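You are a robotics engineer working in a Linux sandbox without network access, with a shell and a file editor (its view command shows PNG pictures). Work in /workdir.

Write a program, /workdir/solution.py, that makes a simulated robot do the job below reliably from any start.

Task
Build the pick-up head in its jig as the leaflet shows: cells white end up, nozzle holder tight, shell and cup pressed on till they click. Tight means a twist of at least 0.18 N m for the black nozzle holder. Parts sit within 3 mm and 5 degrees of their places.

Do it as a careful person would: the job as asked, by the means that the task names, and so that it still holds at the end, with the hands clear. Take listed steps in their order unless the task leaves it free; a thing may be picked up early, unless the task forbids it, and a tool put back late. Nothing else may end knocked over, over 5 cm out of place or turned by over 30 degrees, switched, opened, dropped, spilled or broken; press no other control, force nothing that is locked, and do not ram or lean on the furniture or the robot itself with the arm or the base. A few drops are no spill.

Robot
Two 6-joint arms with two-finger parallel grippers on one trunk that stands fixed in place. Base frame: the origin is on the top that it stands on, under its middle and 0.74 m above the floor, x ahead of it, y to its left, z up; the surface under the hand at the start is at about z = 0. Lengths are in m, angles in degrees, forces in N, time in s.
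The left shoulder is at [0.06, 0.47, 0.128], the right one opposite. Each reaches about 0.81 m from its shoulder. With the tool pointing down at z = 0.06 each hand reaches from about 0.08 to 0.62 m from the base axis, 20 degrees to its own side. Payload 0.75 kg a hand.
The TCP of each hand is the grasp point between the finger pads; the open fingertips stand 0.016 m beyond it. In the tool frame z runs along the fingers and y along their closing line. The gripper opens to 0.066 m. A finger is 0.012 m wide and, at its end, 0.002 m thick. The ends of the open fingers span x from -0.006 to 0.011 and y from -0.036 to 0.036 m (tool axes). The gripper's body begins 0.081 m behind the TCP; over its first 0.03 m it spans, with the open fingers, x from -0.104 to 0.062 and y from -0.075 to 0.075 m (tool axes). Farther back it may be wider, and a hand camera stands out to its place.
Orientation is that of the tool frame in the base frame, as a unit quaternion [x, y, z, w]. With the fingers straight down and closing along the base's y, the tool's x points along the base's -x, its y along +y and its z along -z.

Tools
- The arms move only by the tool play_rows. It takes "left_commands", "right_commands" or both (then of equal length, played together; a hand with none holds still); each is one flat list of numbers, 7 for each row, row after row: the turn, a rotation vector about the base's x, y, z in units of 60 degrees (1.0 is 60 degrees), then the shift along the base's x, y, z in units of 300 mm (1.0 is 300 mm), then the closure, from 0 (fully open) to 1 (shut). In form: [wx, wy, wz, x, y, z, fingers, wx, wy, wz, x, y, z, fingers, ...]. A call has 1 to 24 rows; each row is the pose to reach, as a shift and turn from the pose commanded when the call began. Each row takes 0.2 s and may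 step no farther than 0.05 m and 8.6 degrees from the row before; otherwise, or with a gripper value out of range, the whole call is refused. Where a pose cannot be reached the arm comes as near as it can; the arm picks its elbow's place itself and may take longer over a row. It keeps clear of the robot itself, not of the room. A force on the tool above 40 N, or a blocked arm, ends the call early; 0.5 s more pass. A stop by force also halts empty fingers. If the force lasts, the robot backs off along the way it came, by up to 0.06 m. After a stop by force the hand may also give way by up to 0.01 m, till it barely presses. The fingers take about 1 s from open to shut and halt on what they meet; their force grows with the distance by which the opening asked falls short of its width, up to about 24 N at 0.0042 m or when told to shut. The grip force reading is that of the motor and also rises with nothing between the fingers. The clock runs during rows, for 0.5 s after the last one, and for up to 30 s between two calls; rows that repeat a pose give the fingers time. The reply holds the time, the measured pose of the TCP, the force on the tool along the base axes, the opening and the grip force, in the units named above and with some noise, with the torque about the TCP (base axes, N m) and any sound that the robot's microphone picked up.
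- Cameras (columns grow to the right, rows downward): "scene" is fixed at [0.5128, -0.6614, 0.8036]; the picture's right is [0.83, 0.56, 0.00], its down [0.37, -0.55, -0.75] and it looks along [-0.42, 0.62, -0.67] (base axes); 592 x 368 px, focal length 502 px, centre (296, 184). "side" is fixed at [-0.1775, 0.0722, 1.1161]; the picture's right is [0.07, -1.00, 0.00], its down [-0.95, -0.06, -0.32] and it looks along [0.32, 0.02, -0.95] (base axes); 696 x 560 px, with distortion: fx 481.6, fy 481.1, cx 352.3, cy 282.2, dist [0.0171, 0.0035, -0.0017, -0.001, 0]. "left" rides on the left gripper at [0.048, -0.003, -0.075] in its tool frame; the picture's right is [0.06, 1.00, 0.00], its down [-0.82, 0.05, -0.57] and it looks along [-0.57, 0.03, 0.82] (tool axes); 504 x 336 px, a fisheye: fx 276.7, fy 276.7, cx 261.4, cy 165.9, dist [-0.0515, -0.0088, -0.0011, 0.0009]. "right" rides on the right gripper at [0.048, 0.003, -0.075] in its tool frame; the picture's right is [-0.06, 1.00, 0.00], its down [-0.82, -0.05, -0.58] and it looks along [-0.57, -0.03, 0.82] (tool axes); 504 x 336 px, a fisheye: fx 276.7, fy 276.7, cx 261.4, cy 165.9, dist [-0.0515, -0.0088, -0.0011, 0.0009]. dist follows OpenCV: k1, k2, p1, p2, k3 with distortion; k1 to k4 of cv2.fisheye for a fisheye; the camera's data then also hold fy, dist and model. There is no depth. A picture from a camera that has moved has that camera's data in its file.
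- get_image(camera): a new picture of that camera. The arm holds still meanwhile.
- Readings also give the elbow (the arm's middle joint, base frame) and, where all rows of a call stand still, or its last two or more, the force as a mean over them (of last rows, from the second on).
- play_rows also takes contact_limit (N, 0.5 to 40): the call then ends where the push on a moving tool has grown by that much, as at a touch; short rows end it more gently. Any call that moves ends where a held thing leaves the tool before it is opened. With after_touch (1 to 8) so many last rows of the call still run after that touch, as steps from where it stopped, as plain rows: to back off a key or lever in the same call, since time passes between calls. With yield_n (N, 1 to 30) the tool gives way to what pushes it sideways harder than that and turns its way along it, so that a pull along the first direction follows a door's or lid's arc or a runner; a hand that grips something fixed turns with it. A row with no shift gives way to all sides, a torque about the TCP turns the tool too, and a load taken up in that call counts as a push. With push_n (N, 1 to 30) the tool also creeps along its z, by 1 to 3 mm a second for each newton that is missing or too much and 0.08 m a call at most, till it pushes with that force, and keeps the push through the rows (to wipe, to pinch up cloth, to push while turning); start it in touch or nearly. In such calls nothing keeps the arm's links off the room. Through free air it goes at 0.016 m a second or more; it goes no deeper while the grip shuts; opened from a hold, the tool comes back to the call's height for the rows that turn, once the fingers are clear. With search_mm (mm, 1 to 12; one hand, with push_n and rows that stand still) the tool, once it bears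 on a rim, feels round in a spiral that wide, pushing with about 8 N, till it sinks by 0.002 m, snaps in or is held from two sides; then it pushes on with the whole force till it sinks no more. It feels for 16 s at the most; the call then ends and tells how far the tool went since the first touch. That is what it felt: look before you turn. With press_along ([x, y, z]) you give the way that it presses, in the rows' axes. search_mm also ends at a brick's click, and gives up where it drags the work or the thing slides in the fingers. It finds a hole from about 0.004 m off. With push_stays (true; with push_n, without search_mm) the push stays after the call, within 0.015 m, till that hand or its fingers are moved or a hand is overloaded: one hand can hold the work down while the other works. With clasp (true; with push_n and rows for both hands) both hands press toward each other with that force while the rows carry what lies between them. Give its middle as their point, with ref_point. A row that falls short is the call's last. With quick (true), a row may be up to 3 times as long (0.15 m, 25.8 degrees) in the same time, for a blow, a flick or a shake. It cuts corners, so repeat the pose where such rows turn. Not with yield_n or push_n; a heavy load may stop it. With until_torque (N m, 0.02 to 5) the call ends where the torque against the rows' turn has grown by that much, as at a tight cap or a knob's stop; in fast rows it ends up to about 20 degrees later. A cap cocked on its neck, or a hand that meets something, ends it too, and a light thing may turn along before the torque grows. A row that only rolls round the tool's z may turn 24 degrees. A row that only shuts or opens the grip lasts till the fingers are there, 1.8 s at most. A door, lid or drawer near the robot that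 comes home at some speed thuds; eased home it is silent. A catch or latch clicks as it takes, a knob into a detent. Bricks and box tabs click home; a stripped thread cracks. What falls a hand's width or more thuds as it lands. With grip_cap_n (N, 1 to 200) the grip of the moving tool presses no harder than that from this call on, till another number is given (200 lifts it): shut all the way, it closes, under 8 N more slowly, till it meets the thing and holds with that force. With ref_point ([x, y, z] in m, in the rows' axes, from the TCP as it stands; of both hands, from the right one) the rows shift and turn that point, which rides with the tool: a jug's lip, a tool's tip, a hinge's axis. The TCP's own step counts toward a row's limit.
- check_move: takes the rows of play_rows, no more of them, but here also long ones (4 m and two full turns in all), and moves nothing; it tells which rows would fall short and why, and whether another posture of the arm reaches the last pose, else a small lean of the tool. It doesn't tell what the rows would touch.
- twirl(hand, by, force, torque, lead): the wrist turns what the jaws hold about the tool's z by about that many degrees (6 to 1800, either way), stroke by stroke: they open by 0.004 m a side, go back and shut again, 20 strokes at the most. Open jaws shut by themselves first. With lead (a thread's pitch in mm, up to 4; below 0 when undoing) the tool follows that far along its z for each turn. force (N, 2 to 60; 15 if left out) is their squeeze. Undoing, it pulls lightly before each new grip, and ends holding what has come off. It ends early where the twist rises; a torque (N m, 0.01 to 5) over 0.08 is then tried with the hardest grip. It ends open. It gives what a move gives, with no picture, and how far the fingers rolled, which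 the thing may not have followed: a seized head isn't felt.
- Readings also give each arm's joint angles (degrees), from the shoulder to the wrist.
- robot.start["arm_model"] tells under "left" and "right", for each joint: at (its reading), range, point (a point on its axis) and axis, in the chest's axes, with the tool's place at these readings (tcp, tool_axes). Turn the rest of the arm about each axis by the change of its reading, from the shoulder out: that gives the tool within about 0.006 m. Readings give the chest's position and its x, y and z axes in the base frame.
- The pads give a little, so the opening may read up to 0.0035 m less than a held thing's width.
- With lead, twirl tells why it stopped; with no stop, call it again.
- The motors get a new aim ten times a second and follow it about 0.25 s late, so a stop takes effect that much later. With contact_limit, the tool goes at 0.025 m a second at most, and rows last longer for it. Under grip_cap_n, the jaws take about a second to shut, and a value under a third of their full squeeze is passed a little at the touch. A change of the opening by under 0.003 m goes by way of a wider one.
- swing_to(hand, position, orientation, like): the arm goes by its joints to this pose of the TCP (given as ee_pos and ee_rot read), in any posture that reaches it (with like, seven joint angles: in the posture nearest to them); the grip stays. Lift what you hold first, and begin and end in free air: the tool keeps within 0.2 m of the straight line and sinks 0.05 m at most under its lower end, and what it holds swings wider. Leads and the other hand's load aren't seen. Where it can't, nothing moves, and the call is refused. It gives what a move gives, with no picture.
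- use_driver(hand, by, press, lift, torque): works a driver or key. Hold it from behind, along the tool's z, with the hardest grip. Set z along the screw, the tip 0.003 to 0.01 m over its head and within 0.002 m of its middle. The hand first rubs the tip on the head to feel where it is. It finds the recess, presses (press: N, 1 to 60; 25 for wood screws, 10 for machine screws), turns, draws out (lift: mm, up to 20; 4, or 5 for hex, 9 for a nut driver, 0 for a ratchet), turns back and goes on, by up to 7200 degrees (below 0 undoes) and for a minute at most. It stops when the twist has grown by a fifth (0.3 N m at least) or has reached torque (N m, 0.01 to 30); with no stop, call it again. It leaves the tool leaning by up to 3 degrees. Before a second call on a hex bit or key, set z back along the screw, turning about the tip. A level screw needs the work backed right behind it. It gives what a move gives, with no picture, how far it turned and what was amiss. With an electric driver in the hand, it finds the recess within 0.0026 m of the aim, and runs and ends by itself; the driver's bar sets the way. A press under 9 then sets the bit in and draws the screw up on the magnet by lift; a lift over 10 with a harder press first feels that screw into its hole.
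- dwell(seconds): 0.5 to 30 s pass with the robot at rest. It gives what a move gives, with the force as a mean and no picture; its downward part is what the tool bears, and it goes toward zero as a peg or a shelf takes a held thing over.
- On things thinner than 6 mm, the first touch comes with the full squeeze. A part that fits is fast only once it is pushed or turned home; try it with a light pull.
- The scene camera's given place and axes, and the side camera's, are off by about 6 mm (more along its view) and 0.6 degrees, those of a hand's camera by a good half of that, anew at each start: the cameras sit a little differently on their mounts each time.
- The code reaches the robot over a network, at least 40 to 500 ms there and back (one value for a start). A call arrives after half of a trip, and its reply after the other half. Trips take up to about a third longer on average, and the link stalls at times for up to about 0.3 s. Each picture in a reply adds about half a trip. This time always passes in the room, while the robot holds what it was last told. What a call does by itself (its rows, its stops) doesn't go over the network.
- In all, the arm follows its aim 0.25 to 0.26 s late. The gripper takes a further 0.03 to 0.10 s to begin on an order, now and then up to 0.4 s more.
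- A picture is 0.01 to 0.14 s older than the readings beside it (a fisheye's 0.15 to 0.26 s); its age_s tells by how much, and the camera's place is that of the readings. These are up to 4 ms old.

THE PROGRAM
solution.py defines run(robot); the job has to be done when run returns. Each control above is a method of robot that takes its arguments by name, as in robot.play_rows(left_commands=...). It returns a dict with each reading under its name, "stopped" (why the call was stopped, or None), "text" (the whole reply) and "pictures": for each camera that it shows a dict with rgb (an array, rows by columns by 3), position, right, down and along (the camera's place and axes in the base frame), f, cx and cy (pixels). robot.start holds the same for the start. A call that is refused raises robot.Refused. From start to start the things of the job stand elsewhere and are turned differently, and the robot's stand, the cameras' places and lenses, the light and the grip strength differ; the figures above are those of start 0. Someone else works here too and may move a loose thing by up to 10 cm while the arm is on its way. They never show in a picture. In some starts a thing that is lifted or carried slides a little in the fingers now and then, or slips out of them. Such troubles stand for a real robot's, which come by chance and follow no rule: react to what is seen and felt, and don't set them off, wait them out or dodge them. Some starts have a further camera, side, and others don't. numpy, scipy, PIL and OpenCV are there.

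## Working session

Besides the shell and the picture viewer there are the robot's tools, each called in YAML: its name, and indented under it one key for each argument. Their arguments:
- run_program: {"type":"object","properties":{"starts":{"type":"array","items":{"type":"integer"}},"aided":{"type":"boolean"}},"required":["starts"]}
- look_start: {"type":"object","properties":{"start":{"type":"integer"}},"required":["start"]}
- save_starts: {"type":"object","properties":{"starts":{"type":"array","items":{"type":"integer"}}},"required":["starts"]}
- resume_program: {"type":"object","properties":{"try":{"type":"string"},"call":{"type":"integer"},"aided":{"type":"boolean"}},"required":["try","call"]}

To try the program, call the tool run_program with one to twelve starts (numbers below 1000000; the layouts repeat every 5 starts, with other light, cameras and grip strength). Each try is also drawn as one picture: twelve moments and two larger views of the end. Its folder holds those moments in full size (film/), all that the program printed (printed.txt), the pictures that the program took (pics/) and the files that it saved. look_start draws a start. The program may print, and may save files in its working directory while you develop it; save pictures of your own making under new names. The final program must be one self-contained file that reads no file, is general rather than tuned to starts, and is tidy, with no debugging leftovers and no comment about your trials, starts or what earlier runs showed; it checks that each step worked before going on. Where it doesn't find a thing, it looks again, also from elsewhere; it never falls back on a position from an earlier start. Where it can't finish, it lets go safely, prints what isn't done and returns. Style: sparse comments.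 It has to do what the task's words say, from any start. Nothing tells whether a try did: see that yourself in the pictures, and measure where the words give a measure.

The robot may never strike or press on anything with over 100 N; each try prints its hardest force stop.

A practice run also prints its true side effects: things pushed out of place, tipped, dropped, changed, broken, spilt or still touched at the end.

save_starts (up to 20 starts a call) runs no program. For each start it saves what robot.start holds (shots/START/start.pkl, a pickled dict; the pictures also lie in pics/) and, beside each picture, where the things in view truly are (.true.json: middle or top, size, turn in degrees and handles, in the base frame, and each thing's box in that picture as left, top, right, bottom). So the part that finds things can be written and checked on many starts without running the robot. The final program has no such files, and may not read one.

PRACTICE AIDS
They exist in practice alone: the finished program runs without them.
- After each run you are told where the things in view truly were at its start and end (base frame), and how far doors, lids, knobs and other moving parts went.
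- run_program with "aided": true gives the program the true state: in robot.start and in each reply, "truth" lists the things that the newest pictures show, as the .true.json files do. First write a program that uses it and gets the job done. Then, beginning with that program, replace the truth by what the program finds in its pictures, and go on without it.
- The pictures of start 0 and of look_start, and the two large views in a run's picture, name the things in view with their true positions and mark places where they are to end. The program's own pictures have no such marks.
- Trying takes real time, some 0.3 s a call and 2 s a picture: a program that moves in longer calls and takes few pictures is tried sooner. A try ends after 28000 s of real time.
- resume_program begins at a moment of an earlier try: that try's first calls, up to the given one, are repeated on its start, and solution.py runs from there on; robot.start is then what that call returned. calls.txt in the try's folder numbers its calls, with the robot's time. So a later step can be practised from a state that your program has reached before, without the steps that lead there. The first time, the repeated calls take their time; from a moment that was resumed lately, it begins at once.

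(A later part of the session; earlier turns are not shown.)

```bash
cd /workdir; grep -v "route" runs/056_start122/say.txt | cut -c1-180 | head -70
```

```text
 look1 c5 [-0.11 -0.1   0.33 -0.03  0.05 -0.1 ] jig:0.88 shel:0.93 nozz:0.95 
  enter seal ring 0.5719396008352182 0.9636363636363636 [  45.89 -100.8    11.55] [-0.11 -0.12  0.99]
pick seal ring right 0.82 lean 0.0 yaw 79.80785999841366
 look2 c7 [-0.16 -0.11  0.05  0.01  0.05  0.09] jig:0.96 shel:0.76 seal:0.92 nozz:0.97 
pick seal ring right 1.63 lean 0.0 yaw 133.44072762640113
 look3 c10 [-0.58 -0.51 -0.33 -0.13  0.14  0.1 ] jig:0.94 shel:0.71 seal:0.93 nozz:0.90 
 look4 c12 [-0.04 -0.23 -0.03  0.08 -0.01 -0.02] jig:0.98 seal:0.85 shel:0.92 nozz:0.88 
pick seal ring right 1.54 lean 0.0 yaw 165.43694865971548
 look5 c14 [-0.21  0.05 -0.22 -0.06 -0.01  0.1 ] jig:0.99 shel:0.82 seal:0.81 
 look6 c16 [-0.23 -0.07 -0.43 -0.04 -0.04  0.17] jig:0.92 rack:1.00 seal:0.79 
 look7 c18 [ 0.01  0.01  0.07  0.12 -0.01  0.04] jig:0.91 rack:0.86 seal:0.77 
  sink [ 0.31  0.87 12.32  0.76 -0.56 -0.34] [-1.3 -4.  -0.2]
  sink [-0.59  0.46  5.   -0.1  -0.12 -0.12] [-0.7 -3.2  0.7]
  sink [-0.06  1.93  3.31  0.24 -0.15 -0.2 ] [ 1.  -2.7  1.6]
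  sink [ 0.26  2.42  2.71  0.48 -0.2  -0.13] [0.2 1.4 2.1]
  sink [ 0.57  2.51  2.7   0.77 -0.03  0.08] [0.2 0.6 2.2]
  sink [ 0.54  0.7   1.39  0.19  0.18 -0.03] [-0.3  1.6  0.7]
  sink [ 0.62 -0.1   0.09 -0.06  0.08  0.01] [ 0.1 -1.2  1.7]
 look8 c25 [-0.05 -0.22 -0.21  0.01 -0.01 -0.05] jig:0.89 seal:0.65 
  sink [ 0.93 -0.37  5.25 -0.29  0.35 -1.67] [ 0.1 -1.2  1.7]
  sink [ 0.62 -0.97  2.25 -0.43  0.06 -0.97] [0.7 0.1 2.2]
  sink [ 0.62 -1.09  0.54 -0.2   0.08 -0.31] [-0.6 -0.2  1.6]
  sink [ 0.52 -0.98 -0.35 -0.35 -0.02 -0.4 ] [ 0.2 -0.7  1.7]
  sink [-0.76 -0.58 -0.66  0.04  0.23  0.25] [ 0.5 -1.8  1.6]
  sink [-0.76 -0.48 -0.67  0.07  0.32  0.37] [-0.4 -0.7  2. ]
  sink [ 0.52 -1.19 -2.15 -0.42 -0.03 -0.16] [ 0.3 -3.6  1. ]
  sink [ 0.86  0.79 -1.85  0.19 -0.   -0.04] [0.3 0.4 2. ]
  sink [ 0.87  1.19 -1.85  0.27 -0.11 -0.18] [ 1.8 -0.4  1.6]
  sink [ 0.77  1.09 -2.05  0.27 -0.11 -0.18] [-0.5  0.8  0.7]
  sink [-0.16 -0.08 -2.65 -0.23 -0.02 -0.43] [ 0.6 -2.2  2. ]
  sink [-0.16 -0.08  1.85 -0.23 -0.02 -0.43] [ 0.6 -2.2  2. ]
  sink [-0.35  0.02  1.85  0.08 -0.13  0.1 ] [1.2 0.6 3.4]
  sink [-0.35  0.42  1.75  0.08 -0.13  0.1 ] [1.  0.9 4. ]
  sink [-0.34  0.61  1.75  0.22 -0.04  0.2 ] [0.2 0.8 5.1]
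  sink [-0.44  0.61  1.55  0.21 -0.01  0.07] [ 0.6 -0.6  7.2]
 MISSED [-0.54  0.81  1.45  0.19 -0.   -0.04] 0.0097 [-0.1 -1.7  8.9]
 look9 c45 [ 0.17 -0.11  0.09 -0.01 -0.01 -0.07] jig:0.98 shel:1.00 
  enter seal ring 0.6726273900165293 0.8235294117647058 [  43.21 -102.01   12.78] [ 0.32 -0.13  0.94]
pick seal ring right 2.52 lean 0.0 yaw 278.39165019161834
 look10 c49 [ 0.63 -0.28  0.26 -0.2  -0.15  0.03] seal:0.79 cup:0.89 
 look11 c51 [ 0.1  -0.1  -0.23 -0.    0.02 -0.02] seal:0.79 
 look12 c53 [-0.05 -0.06 -0.22 -0.01  0.   -0.  ] seal:0.83 
  sink [ 0.44 -0.38 10.35 -0.27  0.11  0.45] [-0.2 -0.1  1.3]
  sink [ 0.46 -0.22  4.17 -0.01  0.05 -0.16] [0.5 0.9 1.9]
  sink [ 0.26 -0.13  1.87 -0.01  0.05 -0.15] [0.7 0.6 2.4]
  sink [ 0.06 -0.24 -0.32 -0.01  0.04 -0.15] [0.4 0.4 2.8]
 look13 c57 [-0.26  0.04 -0.06  0.01 -0.03  0.01] seal:0.83 
  sink [-0.28 -0.26  5.08  0.09 -0.05  0.03] [0.4 0.4 2.8]
  sink [-0.26  0.12  2.18  0.09 -0.06  0.03] [0.4 1.1 2.8]
  sink [-0.26  0.52  1.09  0.08 -0.06  0.03] [0.2 0.4 2.5]
  sink [-0.37 -0.29 -0.31  0.   -0.    0.12] [0.8 0.8 1.6]
  sink [-0.37 -0.29  4.19  0.   -0.    0.12] [0.8 0.8 1.6]
  sink [-0.46 -0.2   2.49  0.11 -0.07  0.19] [0.8 1.8 2.3]
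  sink [-0.65 -0.    1.49  0.18  0.01  0.19] [-0.2 -0.8  5.4]
 held 0.0056 32.8 [ 4.32 15.2  18.98] [ 0.15 -0.  ]
 look14 c66 [-0.    0.04  0.03  0.    0.   -0.  ] seal:0.82 held [ 3.79 14.92 19.05] [0.43 0.11]
insert seal ring 0.56
 look15 c68 [ 1.7  -0.09  1.27  0.28 -0.16  0.04] seal:0.88 jig:0.87 shel:0.93 nozz:0.96 filt:0.91 held [ 3.78 14.85 18.98] [ 0.31 -0.1 ]
 look16 c70 [ 0.08 -0.01 -0.16 -0.   -0.02  0.02] seal:0.85 jig:0.85 shel:0.94 nozz:0.95 filt:0.75 held [ 3.81 14.8  18.87] [ 0.11 -0.24]
  sink [ 0.22 -0.75  3.56 -0.39  0.22  0.11] [-0.3 -6.2  0.3]
  sink [ 0.22 -0.16 -0.14 -0.43 -0.    0.13] [1.2 3.4 2. ]
 look17 c72 [-0.18 -0.04 -0.18  0.01  0.01 -0.01] seal:0.88 jig:0.88 shel:0.95 nozz:0.89 filt:0.82 held [ 3.81 14.78 18.78] [-0.05 -0.33]
  sink [ 0.05 -0.29  7.72 -0.27  0.11  0.14] [1.2 3.4 2. ]
  sink [-0.25  0.1   3.42 -0.27  0.11  0.14] [0.3 4.7 1.9]
  sink [-0.25 -0.03 -3.08 -0.39  0.14  0.13] [1.1 8.2 1.7]
  step [-0.33 -0.15  0.81] [1.1 8.2 1.7] None | 
  step [-0.54 -0.46 -0.39] [0.  4.  1.4] None | 
  step [-0.56  0.09 -0.56] [1.4 8.5 3.2] None | 
  step [-0.05  0.27 -2.16] [1.7 7.3 3.2] None | 
  step [-0.04  0.51 -2.32] [0.8 3.8 3.2] None | 
```

```bash
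cd /workdir && ls && ls runs | tail -5 && wc -l src/*.py && cat build.py
```

```text
ba.pkl
ba.py
ba0.pkl
bound.pkl
build.py
cam.py
e1.py
e2.py
e3.py
ed.py
errm.py
explore.py
fing.py
jigba.py
kin.py
lint.py
lst.py
mont.py
pics
plot.py
replay.py
runs
shots
show.sh
solution.py
src
src_v1
src_v2
src_v3
src_v4
src_v5
src_v6
st.py
start0
t1.py
t10.py
t11.py
t12.py
t13.py
t14.py
t15.py
t16.py
t17.py
t18.py
t19.py
t2.py
t20.py
t21.py
t22.py
t23.py
t24.py
t25.py
t26.py
t27.py
t28.py
t29.py
t3.py
t30.py
t31.py
t32.py
t33.py
t34.py
t35.py
t36.py
t37.py
t38.py
t4.py
t40.py
t41.py
t42.py
t43.py
t44.py
t45.py
t46.py
t47.py
t48.py
t49.py
t5.py
t6.py
t7.py
t8.py
t9.py
tmp
v
x_all.py
x_cell.py
x_cup.py
x_drop.py
x_hold.py
x_id.py
x_lib.py
x_probe.py
x_probe2.py
x_ring.py
x_ring2.py
x_ring3.py
x_sag.py
x_screw.py
x_shell.py
x_survey.py
x_tq.py
x_tq2.py
x_tq3.py
053_start128
053_start129
054_start122
055_start122
056_start122
   85 src/a_geom.py
  111 src/b_shapes.py
  170 src/c_view.py
  289 src/d_arm.py
  307 src/e_map.py
  123 src/f_room.py
  186 src/g_job.py
  602 src/h_job.py
   63 src/z_dev.py
 1936 total
import sys,glob,base64,re
main=sys.argv[1] if len(sys.argv)>1 else None
fs=[f for f in sorted(glob.glob('src/*.py')) if 'z_dev' not in f]
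s=''.join(open(f).read() for f in fs)
if main:
    s+=open('src/z_dev.py').read()
    if len(sys.argv)>2: s+='STATE = %r\n'%base64.b64encode(open(sys.argv[2],'rb').read())
    s+=open(main).read()
else:
    s=''.join(l for l in s.splitlines(True) if not re.match(r'\s*(say|cv2\.imwrite|checkpoint)\(',l))
open('solution.py','w').write(s)
```

```bash
cd /workdir && python3 build.py && python3 lint.py; wc -l solution.py; sed -n 1,660p solution.py
```

```text
unused def run
attrs never read set()
max line 140 lines 1849
['        """Whether a catch has come open and has not been heard to take again."""', '        """Brings the open fingers to their hold on a part. False if it is lost from sight."""', '        """Brings a hand to where its camera looks at a part\'s place aslant, between the open fingers, from a new side."""', '        """Brings the open fingers down round a part."""']
1849 solution.py
"""Builds the pick-up head: cells, pump, shell, filter, seal ring, nozzle holder and cup.

The parts are tracked as solid models in the hand cameras. Every picture refines a map of the
parts and a model of how far each hand truly is from its readings.
"""
import re
from collections import namedtuple
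from contextlib import suppress

import cv2
import numpy as np
from scipy.spatial.transform import Rotation

MM = 0.001
DEG = np.pi / 180
UP = np.array([0.0, 0.0, 1.0])


def skew(v):
    return np.array([[0, -v[2], v[1]], [v[2], 0, -v[0]], [-v[1], v[0], 0]])


def rot(w):
    angle = np.linalg.norm(w)
    if angle < 1e-12:
        return np.eye(3)
    k = skew(np.asarray(w) / angle)
    return np.eye(3) + np.sin(angle) * k + (1 - np.cos(angle)) * k @ k


def rotvec(R):
    return Rotation.from_matrix(R).as_rotvec()


def unit(v):
    return v / (np.linalg.norm(v, axis=-1, keepdims=True) + 1e-12)


def wrap(angle, period=2 * np.pi):
    return (angle + period / 2) % period - period / 2


def frame(p=(0, 0, 0), R=np.eye(3)):
    T = np.eye(4)
    T[:3, :3], T[:3, 3] = R, p
    return T


def inv(T):
    return frame(-T[:3, :3].T @ T[:3, 3], T[:3, :3].T)


def apply(T, X):
    return np.asarray(X) @ T[:3, :3].T + T[:3, 3]


def nudged(T, d):
    """T shifted by d[:3] and turned about its own origin by d[3:], in the outer axes."""
    return frame(T[:3, 3] + d[:3], rot(d[3:]) @ T[:3, :3])


def gap(A, B):
    """The nudge that takes B to A."""
    return np.r_[A[:3, 3] - B[:3, 3], rotvec(A[:3, :3] @ B[:3, :3].T)]


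def lever(r):
    """Maps a nudge to the nudge that it gives a point r away."""
    M = np.eye(6)
    M[:3, 3:] = -skew(r)
    return M


def standing(x, y, yaw):
    return frame([x, y, 0], rot(UP * yaw))


def spin(angle):
    return standing(0, 0, angle)


def heading(T):
    return np.arctan2(T[1, 0], T[0, 0])


# Colours under the light that gives the table its colour here.
COLOURS = dict(table=(168, 138, 112), steel=(112, 109, 105), grey=(122, 119, 116), blue=(40, 60, 96),
               hole=(14, 13, 13), white=(178, 171, 165), purple=(78, 38, 118), black=(36, 34, 31),
               yellow=(172, 147, 52), green=(45, 115, 60), red=(140, 47, 30), brass=(150, 108, 28),
               mirror=(70, 70, 75), bore=(50, 46, 42), shade=(140, 125, 110), violet=(62, 48, 72))
MATERIALS = list(COLOURS)


def tone(rgb):
    """Log brightness and two log colour ratios."""
    v = np.log(np.asarray(rgb, np.float32) + 10)
    return np.stack([v.mean(-1), v[..., 0] - v[..., 1], v[..., 2] - v[..., 1]], -1)


PLAIN_TABLE = tone((165, 138, 115))
TABLE, WHITE, BLACK, MIRROR, SHADE = (MATERIALS.index(m) for m in ("table", "white", "black", "mirror", "shade"))
TONES = tone(list(COLOURS.values()))
SPREADS = np.c_[np.full(len(TONES), 0.4), np.repeat(0.06 + 0.17 * np.hypot(*TONES[:, 1:].T)[:, None], 2, 1)]
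SPREADS[[MATERIALS.index(m) for m in ("steel", "bore", "violet")], 0] = 0.6
SPREADS[[MATERIALS.index(m) for m in ("hole", "black", "bore")], 1:] = 0.12
SPREADS[TABLE] = 0.5, 0.075, 0.075
SPREADS[MIRROR] = 1.5, 1, 1
SPREADS[SHADE] = 0.6, 0.15, 0.15


class Solid:
    """An upright prism or cone with a rounded rectangle for its section; sizes are given in mm."""

    def __init__(self, material, z0, z1, r, r_top=None, half=(0, 0), at=(0, 0), bore=0, sunk=False):
        self.material = MATERIALS.index(material)
        self.z0, self.z1, self.r = z0 * MM, z1 * MM, r * MM
        self.slope = 0.0 if r_top is None else (r_top - r) / (z1 - z0)
        self.half, self.at = np.array(half) * MM, np.array(at) * MM
        self.bore, self.flat = bore * MM, z1 - z0 < 0.3
        self.rims = (self.z1,) if self.flat or sunk else (self.z1, self.z0)
        a = np.linspace(0, 2 * np.pi, 24 if r else 4, endpoint=False)
        n = np.c_[np.cos(a), np.sin(a)]
        self.normals = np.vstack([np.c_[n, np.full(len(n), -self.slope)], UP, -UP])
        self.limits = np.r_[n @ self.at + abs(n) @ self.half + self.r - self.slope * self.z0, self.z1, -self.z0]
        self.middle = np.r_[self.at, (self.z0 + self.z1) / 2]
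        self.reach = np.hypot(np.hypot(*self.half) + max(self.r, self.radius(self.z1)), (self.z1 - self.z0) / 2)

    def radius(self, z):
        return self.r + self.slope * (z - self.z0)

    def distance(self, X):
        side = np.linalg.norm((abs(X[..., :2] - self.at) - self.half).clip(0), axis=-1) - self.radius(X[..., 2].clip(self.z0, self.z1))
        end = np.maximum(self.z0 - X[..., 2], X[..., 2] - self.z1)
        return np.hypot(side.clip(0), end.clip(0)) + np.maximum(side, end).clip(None, 0)

    def cast(self, eye, rays):
        """Distance along each ray to this solid, and whether it meets an end face."""
        depth, on_end = np.full(len(rays), np.inf), np.zeros(len(rays), bool)
        to = self.middle - eye
        near = np.flatnonzero(to @ to - (rays @ to) ** 2 < self.reach ** 2 * 1.05)
        if len(near):
            rate = rays[near] @ self.normals.T
            t = (self.limits - self.normals @ eye) / np.where(abs(rate) < 1e-9, 1e-9, rate)
            enter, leave = np.where(rate < -1e-9, t, -np.inf), np.where(rate < -1e-9, np.inf, t).min(1)
            first = enter.max(1)
            inside = [np.hypot(*(eye + rays[near] * t[:, None])[:, :2].T) < self.bore for t in (first, leave.clip(-9, 9))]
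            depth[near] = np.where((first < leave) & (first > 0) & ~(inside[0] & inside[1]), first, np.inf)
            on_end[near] = enter.argmax(1) >= len(self.normals) - 2
        return depth, on_end

    def edges(self, eye, step):
        """Points and tangents along the rims and along the outline seen from the eye."""
        signs = np.array([[1, 1], [-1, 1], [-1, -1], [1, -1]])
        spine, normal = [], []
        arcs = int(self.radius(self.middle[2]) * np.pi / 2 / step + 0.7)
        for k in range(4):
            a, b = signs[k - 1] * self.half, signs[k] * self.half
            count = int(np.linalg.norm(b - a) / step)
            spine += [a + (b - a) * ((np.arange(count) + 0.5) / max(count, 1))[:, None], np.tile(b, (arcs, 1))]
            normal += [np.full(count, k), k + (np.arange(arcs) + 0.5) / max(arcs, 1)]
        spine, a = np.vstack(spine) + self.at, np.concatenate(normal) * np.pi / 2
        n = np.c_[np.cos(a), np.sin(a)]
        rims = [(self.radius(z), z) for z in self.rims] + [(self.bore, z) for z in self.rims if self.bore]
        points = [np.c_[spine + n * r, np.full(len(n), z)] for r, z in rims]
        tangents = [np.c_[-n[:, 1], n[:, 0], 0 * a]] * len(rims)
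        count = int((self.z1 - self.z0) / step)
        if count:
            a = (np.arange(180) + 0.5) * 2 * DEG
            n = np.c_[np.cos(a), np.sin(a)]
            spine = self.at + np.sign(n) * self.half
            facing = ((eye[:2] - spine) * n).sum(1) > self.radius(eye[2])
            z = self.z0 + (self.z1 - self.z0) * (np.arange(count) + 0.5) / count
            for i in np.flatnonzero(facing != np.roll(facing, 1)):
                points.append(np.c_[spine[i] + n[i] * self.radius(z)[:, None], z])
                tangents.append(np.tile(unit(np.r_[n[i] * self.slope, 1]), (count, 1)))
        return np.vstack(points), np.vstack(tangents)


SHAPES = {
    "jig": [Solid("steel", 0, 8, 0, half=(49.6, 59.6), sunk=True)]
    + [Solid("blue", 8, 16.2, 0, half=(4.85, 17.9), at=(s * 28.45, 0)) for s in (-1, 1)]
    + [Solid("blue", 8, 16.2, 0, half=(17.9, 4.85), at=(0, s * 28.45)) for s in (-1, 1)],
    "end plate": [Solid("grey", 0, 13, 4.5, half=(18.5, 18.5), sunk=True), Solid("grey", 13, 19.2, 0, half=(20.2, 20.2), sunk=True),
                  Solid("hole", 19.2, 19.25, 7.26, at=(9.6, 9.5)), Solid("hole", 19.2, 19.25, 7.26, at=(9.6, -9.5)),
                  Solid("hole", 19.2, 19.25, 8.0, at=(-9.4, 0))],
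    "rack": [Solid("blue", 0, 13, 0, half=(90, 19.9))],
    "rest": [Solid("blue", 0, 4, 27), Solid("blue", 4, 12, 14), Solid("blue", 12, 16, 9)],
    "cell": [Solid("purple", 0, 39.5, 7.1), Solid("white", 39.5, 49.2, 7.1),
             Solid("violet", 49.2, 49.25, 4.0), Solid("white", 49.25, 50.5, 2.8, sunk=True)],
    "pump": [Solid("mirror", 0, 26.6, 7.7), Solid("black", 26.6, 46, 7.7), Solid("black", 46, 52, 2.5)],
    "shell": [Solid("white", 0, 56.1, 4.5, half=(18.4, 18.4)), Solid("white", 56.1, 70, 12.3), Solid("bore", 70, 70.05, 7.2)],
    "filter": [Solid("yellow", 0, 24, 7)],
    "seal ring": [Solid("green", 0, 5, 17.8, bore=12.8)],
    "nozzle holder": [Solid("black", 0, 22, 16.2), Solid("black", 22, 44.2, 8.6, 7.2), Solid("brass", 44.2, 51, 3.3)],
    "cup": [Solid("red", 0, 9.2, 7.55), Solid("red", 9.2, 18, 7.55, 8.85)],
}
class View:
    """One picture, its lens and the pose of its camera."""

    def __init__(self, picture):
        self.rgb = picture["rgb"]
        axes = np.array([picture["right"], picture["down"], picture["along"]], float).T
        self.pose = frame(picture["position"], Rotation.from_matrix(axes).as_matrix())
        self.focal = np.array([picture["f"], picture.get("fy", picture["f"])])
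        self.centre = np.array([picture["cx"], picture["cy"]])
        self.k = np.r_[picture.get("dist", []), np.zeros(5)]
        self.fisheye = picture.get("model") == "fisheye"
        self.smooth = cv2.GaussianBlur(self.rgb.astype(np.float32), (0, 0), 0.7)
        self.clear = np.zeros(self.rgb.shape[:2], np.uint8)
        self.clear[3:-3, 3:-3] = 1
        if self.fisheye:
            rows, cols = np.indices(self.clear.shape)
            self.clear[np.hypot(cols - self.centre[0], rows - self.centre[1]) > 0.93 * self.focal[0]] = 0
        self.tones = tone(self.smooth)

    def balance(self, cast):
        """Takes the camera's colour cast and the exposure out of the tones, going by the table."""
        off = self.tones[::4, ::4][self.clear[::4, ::4] > 0] - PLAIN_TABLE
        bare = (np.hypot(*(off - cast)[:, 1:].T) < 0.05) & (abs(off - cast)[:, 0] < 0.6)
        self.tones -= (np.median(off[bare], 0) if bare.sum() > 200 else cast).astype(np.float32)

    def pixels(self, X):
        """Pixels of points given in the camera's axes."""
        k = self.k
        if self.fisheye:
            r = np.hypot(X[..., 0], X[..., 1]) + 1e-12
            t = np.minimum(np.arctan2(r, X[..., 2]), 1.4)
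            s = t * t
            bent = t * (1 + s * (k[0] + s * (k[1] + s * (k[2] + s * k[3]))))
            return X[..., :2] * (bent / r)[..., None] * self.focal + self.centre
        x, y = np.moveaxis(X[..., :2] / np.maximum(X[..., 2:], 1e-3), -1, 0)
        s = np.minimum(x * x + y * y, 2)
        g = 1 + s * (k[0] + s * (k[1] + s * k[4]))
        bent = [x * g + 2 * k[2] * x * y + k[3] * (s + 2 * x * x), y * g + k[2] * (s + 2 * y * y) + 2 * k[3] * x * y]
        return np.stack(bent, -1) * self.focal + self.centre

    def project(self, X):
        return self.pixels(apply(inv(self.pose), X))

    def rays(self, uv):
        aim = (np.asarray(uv, float) - self.centre) / self.focal
        m = aim
        for _ in range(6):
            t = np.linalg.norm(m, axis=-1, keepdims=True) + 1e-12
            X = np.concatenate([m * np.sin(t) / t, np.cos(t)] if self.fisheye else [m, np.ones_like(t)], -1)
            m = m + aim - (self.pixels(X) - self.centre) / self.focal
        return unit(X) @ self.pose[:3, :3].T

    @staticmethod
    def sample(image, uv, mode=cv2.INTER_LINEAR):
        if not uv.size:
            return np.zeros(uv.shape[:-1] + image.shape[2:], image.dtype)
        count = uv.size // 2
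        grid = np.resize(np.clip(uv, -9, 9999).astype(np.float32), (count // 256 + 1, 256, 2))
        values = cv2.remap(image, grid, None, mode).reshape((-1,) + image.shape[2:])
        return values[:count].reshape(uv.shape[:-1] + image.shape[2:])

    def sees(self, uv):
        return self.sample(self.clear, uv, cv2.INTER_NEAREST) > 0

    def normals(self, X, tangents):
        uv = self.project(X)
        t = unit(self.project(X + 1e-4 * tangents) - uv)
        return uv, np.stack([-t[..., 1], t[..., 0]], -1)

    def slopes(self, X, normals, origin):
        """How far each point goes along its normal in the picture for a nudge about the origin."""
        uv = self.project(X)
        g = np.stack([((self.project(X + 1e-5 * e) - uv) * normals).sum(1) / 1e-5 for e in np.eye(3)], 1)
        return np.c_[g, np.cross(X - origin, g)]


def likeness(tones, material):
    return np.exp(-0.5 * (((tones - TONES[material]) / SPREADS[material]) ** 2).sum(-1) - 2.0 * (material == MIRROR))


def contrast(tones, inner, outer):
    """From 1 where the tones are those of the inner material to -1 where they are the outer one's."""
    a, b = likeness(tones, inner), likeness(tones, outer)
    return (a - b) / (a + b + 0.01)


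def boundary(first, second, inner, outer):
    """How much the tones on the two sides of an edge look like these materials. Black is darker than anything."""
    plain = (contrast(first, inner, outer) - contrast(second, inner, outer)) / 2
    sign = (inner == BLACK) * 1.0 - (outer == BLACK)
    dark = likeness(np.where(sign[..., None] > 0, first, second), BLACK) ** 0.5
    return np.where(sign, np.maximum(plain, dark * (2 * sign * (second - first)[..., 0]).clip(-1, 0.8)), plain)


class Edges:
    """The visible edges of a body, with the materials that lie on their two sides."""

    def __init__(self, view, body, others=(), spacing=3.0):
        eye = view.pose[:3, 3]
        near = apply(inv(body.pose), eye)
        found = [s.edges(near, spacing * np.linalg.norm(s.middle - near) / view.focal[0]) for s in body.solids]
        self.view = view
        self.local, self.tangents = (np.vstack(part) for part in zip(*found))
        self.source = np.concatenate([np.full(len(X), i) for i, (X, _) in enumerate(found)])
        self.inner = self.outer = self.outward = self.source
        self.keep(view.sees(view.project(self.placed(body.pose)[0])))
        X, t = self.placed(body.pose)
        uv, n = view.normals(X, t)
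        rays = view.rays(np.vstack([uv - 1.8 * n, uv + 1.8 * n, uv]))
        solids = [(b, s) for b in [body] + [b for b in others if b is not body] for s in b.solids]
        depth, hit, on_end = np.full(len(rays), np.inf), np.full(len(rays), -1), np.zeros(len(rays), bool)
        for i, (b, solid) in enumerate(solids):
            d, end = solid.cast(apply(inv(b.pose), eye), rays @ b.pose[:3, :3])
            nearer = d < depth
            depth[nearer], hit[nearer], on_end[nearer] = d[nearer], i, end[nearer]
        depth, hit, on_end = (a.reshape(3, -1) for a in (depth, hit, on_end))
        self.inner, self.outer = np.array([s.material for _, s in solids] + [0])[hit[:2]]
< truncated lines 319-363 >
...pe[:, 3:-3], slope[:, 4:-2]
        s, clear = s[4:-4], view.sees(line)
        merit = match.clip(0) * b / (b + 7) * (b >= a) * (b > c) * clear[:, :-8] * clear[:, 8:]
        pick = np.arange(len(uv)), (merit * np.exp(-0.5 * (s / width) ** 2)).argmax(1)
        a, b, c = a[pick], b[pick], c[pick]
        offset = s[pick[1]] + (0.25 * (a - c) / np.minimum(a - 2 * b + c, -1e-6)).clip(-0.25, 0.25)
        return uv + offset[:, None] * n, n, np.where(merit[pick] > 0.12, merit[pick], 0)




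DOWN = np.diag([-1.0, 1.0, -1.0])
JOINTS = [0, 1, 3, 4, 5, 6]
STIFFNESS = np.array([300, 300, 300, 40, 40, 40])
FULL_OPENING = 0.066
TIP = 0.0165
# The left finger's outline in tool axes, from its pad: outer edge, end, inner edge, then the linkage behind.
FINGER = np.array([[18.7, 21.6, -30], [9.7, 0.2, 16.8], [-0.4, -0.1, 16.1], [-21, 5.7, -40],
                   [-27, 7, -55], [-30, 60, -60], [24, 40, -52], [27, 25, -38]]) * MM


class Trouble(Exception):
    pass


class Arm:
    """Moves one arm by its joints, and keeps the model of where its hand truly is."""

    def __init__(self, robot, name, heard):
        self.robot, self.name, self.heard = robot, name, heard
        model, chest = robot.start["arm_model"][name], np.array(robot.start["chest position"])
        self.points = np.array(model["point"])[JOINTS] + chest
        self.shoulder = self.points[1]
        self.side = np.sign(self.shoulder[1])
        # The right arm counts some joints the other way round.
        self.sense = np.array([self.side, 1, 1, self.side, 1, self.side])
        self.home = np.radians(model["at"])[JOINTS] * self.sense
        self.limits = np.radians(model["range"])[JOINTS]
        self.axes = unit(np.array(model["axis"])[JOINTS]) * self.sense[:, None]
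        self.tool = frame(model["tcp"] + chest, Rotation.from_matrix(np.array(model["tool_axes"]).T).as_matrix())
        self.offsets, self.shift, self.slack = np.zeros(6), np.zeros(3), np.zeros(6)
        self.closure, self.load, self.bias, self.caution = 0.0, None, np.zeros(6), 0.0
        self.cast, self.elbow_room = np.zeros(3), 0.112
        self.read(robot.start)
        self.aim = self.forward(self.q)[0]
        camera = inv(self.aim) @ View(robot.start["pictures"][name]).pose
        self.mount = frame([0.048, -0.003 * self.side, -0.075], camera[:3, :3])
        # Rows count from the commanded pose, which this makes known.
        self.read(robot.swing_to(hand=name, position=robot.start[name + "_ee_pos"], orientation=robot.start[name + "_ee_rot"],
                                 like=robot.start[name + "_joint angles"]))

    def read(self, reply):
        self.reply = reply
        pose = frame(reply[self.name + "_ee_pos"], Rotation.from_quat(reply[self.name + "_ee_rot"]).as_matrix())
        self.q = self.inverse(pose, np.radians(reply[self.name + "_joint angles"])[JOINTS] * self.sense)[0]
        self.opening = reply[self.name + "_opening"]
        self.force = np.array(reply[self.name + "_wrist_force"])

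    def chain(self, q):
        """The tool's pose, and a point and a direction for the axis of each joint."""
        T, points, axes = np.eye(4), [], []
        for angle, point, axis in zip(q - self.home, self.points, self.axes):
            points.append(apply(T, point)), axes.append(T[:3, :3] @ axis)
            R = rot(axis * angle)
            T = T @ frame(point - R @ point, R)
        return T @ self.tool, np.array(points), np.array(axes)

    def forward(self, q):
        T, points, axes = self.chain(q)
        return T, np.vstack([np.cross(axes, T[:3, 3] - points).T, axes.T])

    def inverse(self, pose, q):
        for _ in range(30):
            T, J = self.forward(q)
            miss = gap(pose, T)
            if abs(miss).max() < 1e-6:
                break
            step = np.linalg.solve(J.T @ J + 1e-6 * np.eye(6), J.T @ miss)
            q = q + step * min(1, 0.5 / abs(step).max())
        return q, abs(miss).max() < 1e-4

    def true_pose(self, q):
        return nudged(self.forward(q + self.offsets)[0], self.slack + np.r_[self.shift, 0, 0, 0])

    @property
    def pose(self):
        return self.true_pose(self.q)

    @property
    def clicked(self):
        return self.heard[-1:] in (["snap"], ["click"])

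    @property
    def popped(self):
        """Whether a catch has come open and has not been heard to take again."""
        return self.heard[-1:] == ["pop"]

    def listen(self):
        self.heard[:] = ["pop"] * self.popped

    def joints_for(self, pose, near=None):
        """The joint readings at which the hand truly has this pose; None if it is out of reach."""
        if near is None:
            away = pose[:3, 3] - self.shoulder
            swing = -np.arctan2(away[1], away[0])
            near = np.array([swing, 0.2, 1.8, 0, 1.2, wrap(swing + np.arctan2(-pose[0, 1], pose[1, 1]))])
        q, found = self.inverse(nudged(pose, -self.slack - np.r_[self.shift, 0, 0, 0]), near + self.offsets)
        q = q - self.offsets
        inside = (q > self.limits[:, 0] + 3 * DEG).all() and (q < self.limits[:, 1] - 3 * DEG).all()
        return q if found and inside and q[2] > 22 * DEG else None

    def line(self, start, end, step):
        """Joint readings along a straight line between two sets of them."""
        a, b = self.forward(start)[0], self.forward(end)[0]
        count = int(max(np.linalg.norm(b[:3, 3] - a[:3, 3]) / step, abs(end - start)[[0, 3, 4, 5]].max() / (6 * DEG),
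                        abs((end - start) @ [1, 0, 0, 0, 0, -1]) / (7 * DEG))) + 1
        path = []
        for t in np.arange(1, count + 1) / count:
            q = start + t * (end - start)
            path.append(self.inverse(frame(a[:3, 3] + t * (b - a)[:3, 3], self.forward(q)[0][:3, :3]), q)[0])
        return path

    def call(self, tool, **arguments):
        try:
            reply = getattr(self.robot, tool)(**arguments)
        except self.robot.Refused as refusal:
            raise Trouble(f"the robot refused ({refusal})")
        self.heard += re.findall("snap|click|pop", " ".join(s for s in reply["text"].splitlines() if s.startswith("heard")))
        return reply

    def play(self, aims, **options):
        """Sends poses, as the readings would give them, for the motors to aim at."""
        rows = [np.r_[d[3:] / (60 * DEG), d[:3] / 0.3, self.closure] for d in (gap(T, self.aim) for T in aims)]
        self.read(self.call("play_rows", **{self.name + "_commands": np.ravel(rows).tolist()}, **options))
        self.aim = aims[-1]
        if self.reply["stopped"]:
            self.aim = self.resting_aim()
        elif "short by" in self.reply["text"]:
            self.fall_short()
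        return not self.reply["stopped"]

    def resting_aim(self):
        return self.forward(self.q + self.lead(self.q))[0]

    def fall_short(self):
        self.aim, self.caution = self.resting_aim(), self.caution + 0.003
        raise Trouble(f"the {self.name} arm fell short")

    def move(self, aims):
        if not self.play(aims + aims[-1:]):
            raise Trouble(f"the {self.name} arm was stopped ({self.reply['stopped']})")
        # Small shortfalls are not reported, but they add up and show in the wrist.
        if abs(self.inverse(self.aim, self.q)[0] - self.q)[4] > 3 * DEG:
            self.fall_short()

    def dwell(self):
        self.read(self.call("dwell", seconds=1))

    def lead(self, q, way=0):
        """How far the aims must lie from these joint readings to make up for weight, and for friction in a move."""
        reach = np.linalg.norm((self.forward(q)[0][:3, 3] - self.shoulder)[:2])
        sag = np.array([0, 0.1 + 1.7 * reach, 0.52, 0, 0, 0])
        friction = np.array([0.13, 1.7 * reach, 0.4 + 0.4 * reach, 0.07, 0.22, 0.1])
        return (way * friction - sag) * DEG - self.bias

    def follow(self, path, trust=0.0):
        """Goes through these joint readings. In free air, the share `trust` of the miss at the end is learnt."""
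        aim, last, way, aims = self.inverse(self.aim, self.q)[0], self.q, np.zeros(6), [self.aim]
        for q in path:
            moving = abs(q - last) > 0.1 * DEG
            way, last = np.where(moving, np.sign(q - last), way), np.where(moving, q, last)
            aim = np.where(way != 0, q + self.lead(q, way), aim)
            before = aims[-1]
            d = gap(self.forward(aim)[0], before)
            parts = int(max(np.linalg.norm(d[:3]) / 0.048, np.linalg.norm(d[3:]) / (8.4 * DEG))) + 1
            aims += [nudged(before, d * k / parts) for k in range(1, parts + 1)]
        for k in range(1, len(aims), 20):
            self.move(aims[k:k + 20])
        self.bias = self.bias + trust * (self.q - path[-1]).clip(-DEG, DEG)

    def reach(self, pose, near):
        q = self.joints_for(pose, near)
        if q is None:
            raise Trouble(f"the {self.name} arm cannot reach {pose[:3, 3].round(3)}")
        return q

    def glide(self, pose, step=0.03):
        self.follow(self.line(self.q, self.reach(pose, self.q), step))

    def shove(self, d):
        """Nudges the aim. Small steps one way are followed far better than a move there and back."""
        count = int(np.clip(np.linalg.norm(d[:3]) / 0.005 + 1, 2, 20))
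        self.move([nudged(self.aim, d * k / count) for k in range(1, count + 1)])

    def sink(self, pose, tolerance=MM):
        """Comes down on a pose through free air, in steps that each take up a part of the miss."""
        for _ in range(14):
            miss = gap(pose, self.pose)
            if self.force[2] > 8:
                break
            if miss[2] > -0.8 * tolerance and np.hypot(*miss[:2]) < tolerance:
                return True
            step = 0.6 * miss
            step[2] = min(0.65 * miss[2] + 0.8 * max(np.hypot(*miss[:2]) - tolerance, 0), -0.3 * MM)
            self.shove(step)
        return False

    def lean_on(self, point, force):
        """Makes the soft joints press straight down on a point with about this much more force."""
        T, J = self.forward(self.q + self.offsets)
        q = self.inverse(self.aim, self.q)[0] - force * (lever(point - T[:3, 3]) @ J)[2] / STIFFNESS
        self.play([self.forward(q)[0]] * 2)

    def feel(self, width, force):
        """Lets the robot feel round for the hole under what the hand holds, and push it in."""
        self.play([self.aim] * 2, push_n=force, search_mm=width / MM, press_along=[0, 0, -1])
        self.aim = self.resting_aim()

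    def relax(self):
        """Sets the aim so that the arm hardly presses, and does not creep upward."""
        self.play([raised(self.resting_aim(), -MM)] * 2)

    def roll(self, angle, step=8 * DEG, **options):
        """Turns the hand about its own axis. False if that is stopped."""
        pieces = int(abs(angle) / (20 * step)) + 1
        count = int(abs(angle) / pieces / step) + 1
        turns = [spin(angle / pieces * k / count) for k in range(1, count + 1)]
        return all(self.play([self.aim @ turn for turn in turns], **options) for _ in range(pieces))

    def twist(self, count=3):
        """The mean torque against a roll that does up a screw."""
        readings = []
        for _ in range(count):
            self.play([self.aim])
            readings.append(-np.dot(self.reply[self.name + "_wrist_torque"], self.forward(self.q)[0][:3, 2]))
        return np.mean(readings)

    def grip(self, opening, force=200):
        self.closure = float(np.clip(1 - opening / FULL_OPENING, 0, 1))
        self.play([self.aim] * 3, grip_cap_n=force)

    def picture(self):
        view = View(self.call("get_image", camera=self.name)["pictures"][self.name])
        view.arm, view.q, view.opening = self, self.q, self.opening
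        return view

    def fingers(self, opening):
        return [(FINGER + [0, opening / 2, 0]) * [1, s, 1] for s in (-1, 1)]

    def mask_fingers(self, view):
        mask = np.zeros_like(view.clear)
        for corners in self.fingers(view.opening):
            X = np.linspace(corners, np.roll(corners, -1, 0), 6).transpose(1, 0, 2).reshape(-1, 3)
            cv2.fillPoly(mask, [view.pixels(apply(inv(self.mount), X)).round().astype(np.int32)], 1)
        mask[300:] = mask[170:, :100] = mask[170:, 420:] = 1
        view.clear[cv2.dilate(mask, np.ones((7, 7))) > 0] = 0

    def find_cast(self, views):
        """Finds the camera's colour cast from the strip of table between the arms."""
        spots = np.stack(np.meshgrid(np.arange(-0.02, 0.16, 0.005), np.arange(0.05, 0.33, 0.005) * self.side, [0.0]), -1)
        tones = []
        for view in views:
            self.mask_fingers(view)
            uv = view.project(spots)
            tones.append(view.sample(view.tones, uv)[view.sees(uv)])
        self.cast = np.median(np.vstack(tones), 0) - PLAIN_TABLE

    def calibrate(self, views):
        """Finds how the camera sits on the hand from where the fingers' edges show."""
        spans = [(0, np.linspace(0.3, 0.95, 14)), (1, np.linspace(0.2, 0.8, 6)), (2, np.linspace(0.04, 0.7, 16))]
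        X, t = (np.vstack(part) for part in zip(*[
            (c[i] + (c[i + 1] - c[i]) * along[:, None], np.tile(unit(c[i + 1] - c[i]) * s, (len(along), 1)))
            for s, c in zip((-1, 1), self.fingers(views[0].opening)) for i, along in spans]))
        shades, lens = [view.smooth.mean(-1) for view in views], views[0]
        lens.pose = self.mount
        # The fingers are what stays dark in every view.
        lightest, shifts = np.log(np.max(shades, 0) + 10), np.mgrid[-16:17, -16:17, -16:17].reshape(3, -1).T * MM
        uv, n = lens.project(X - shifts[:, None]), lens.normals(X, t)[1]
        rise = (lens.sample(lightest, uv + 3 * n) - lens.sample(lightest, uv - 3 * n)).clip(-0.5, 0.7)
        d = np.r_[shifts[rise.mean(1).argmax()], 0, 0, 0]
        prior = np.diag(np.r_[4 * MM, 4 * MM, 6 * MM, np.full(3, 0.4 * DEG)] ** -2.0) * 4
        for width in (6, 4, 3, 2, 2):
            lens.pose = nudged(self.mount, d)
            uv, n = lens.normals(X, t)
            s, J = np.arange(-width - 1, width + 1.01, 0.25), -lens.slopes(X, n, lens.pose[:3, 3])
            A, b = prior, -prior @ d
            for shade in shades:
                line = lens.sample(shade, uv[:, None] + s[:, None] * n[:, None])
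                rise = (line[:, 4:] - line[:, :-4]) * (line[:, :-4] < 110)
                weight = (rise - 0.7 * rise.max(1, keepdims=True)).clip(0) * (abs(s[2:-2] - s[2:-2][rise.argmax(1), None]) < 1.3)
                miss = weight @ s[2:-2] / (weight.sum(1) + 1e-9)
                weight = (rise.max(1) > 8) / (1 + (miss / (width / 4)) ** 2) * 2 / width
                A, b = A + J.T @ (J * weight[:, None]), b + J.T @ (weight * miss)
            d = d + np.linalg.solve(A, b)
        self.mount = nudged(self.mount, d)


def spread(shift, lift, tilt, turn):
    """Standard deviations of a nudge, from mm and degrees."""
    return np.array([shift * MM, shift * MM, lift * MM, tilt * DEG, tilt * DEG, turn * DEG])


SLACK = spread(0.8, 0.8, 0.25, 0.25)
```

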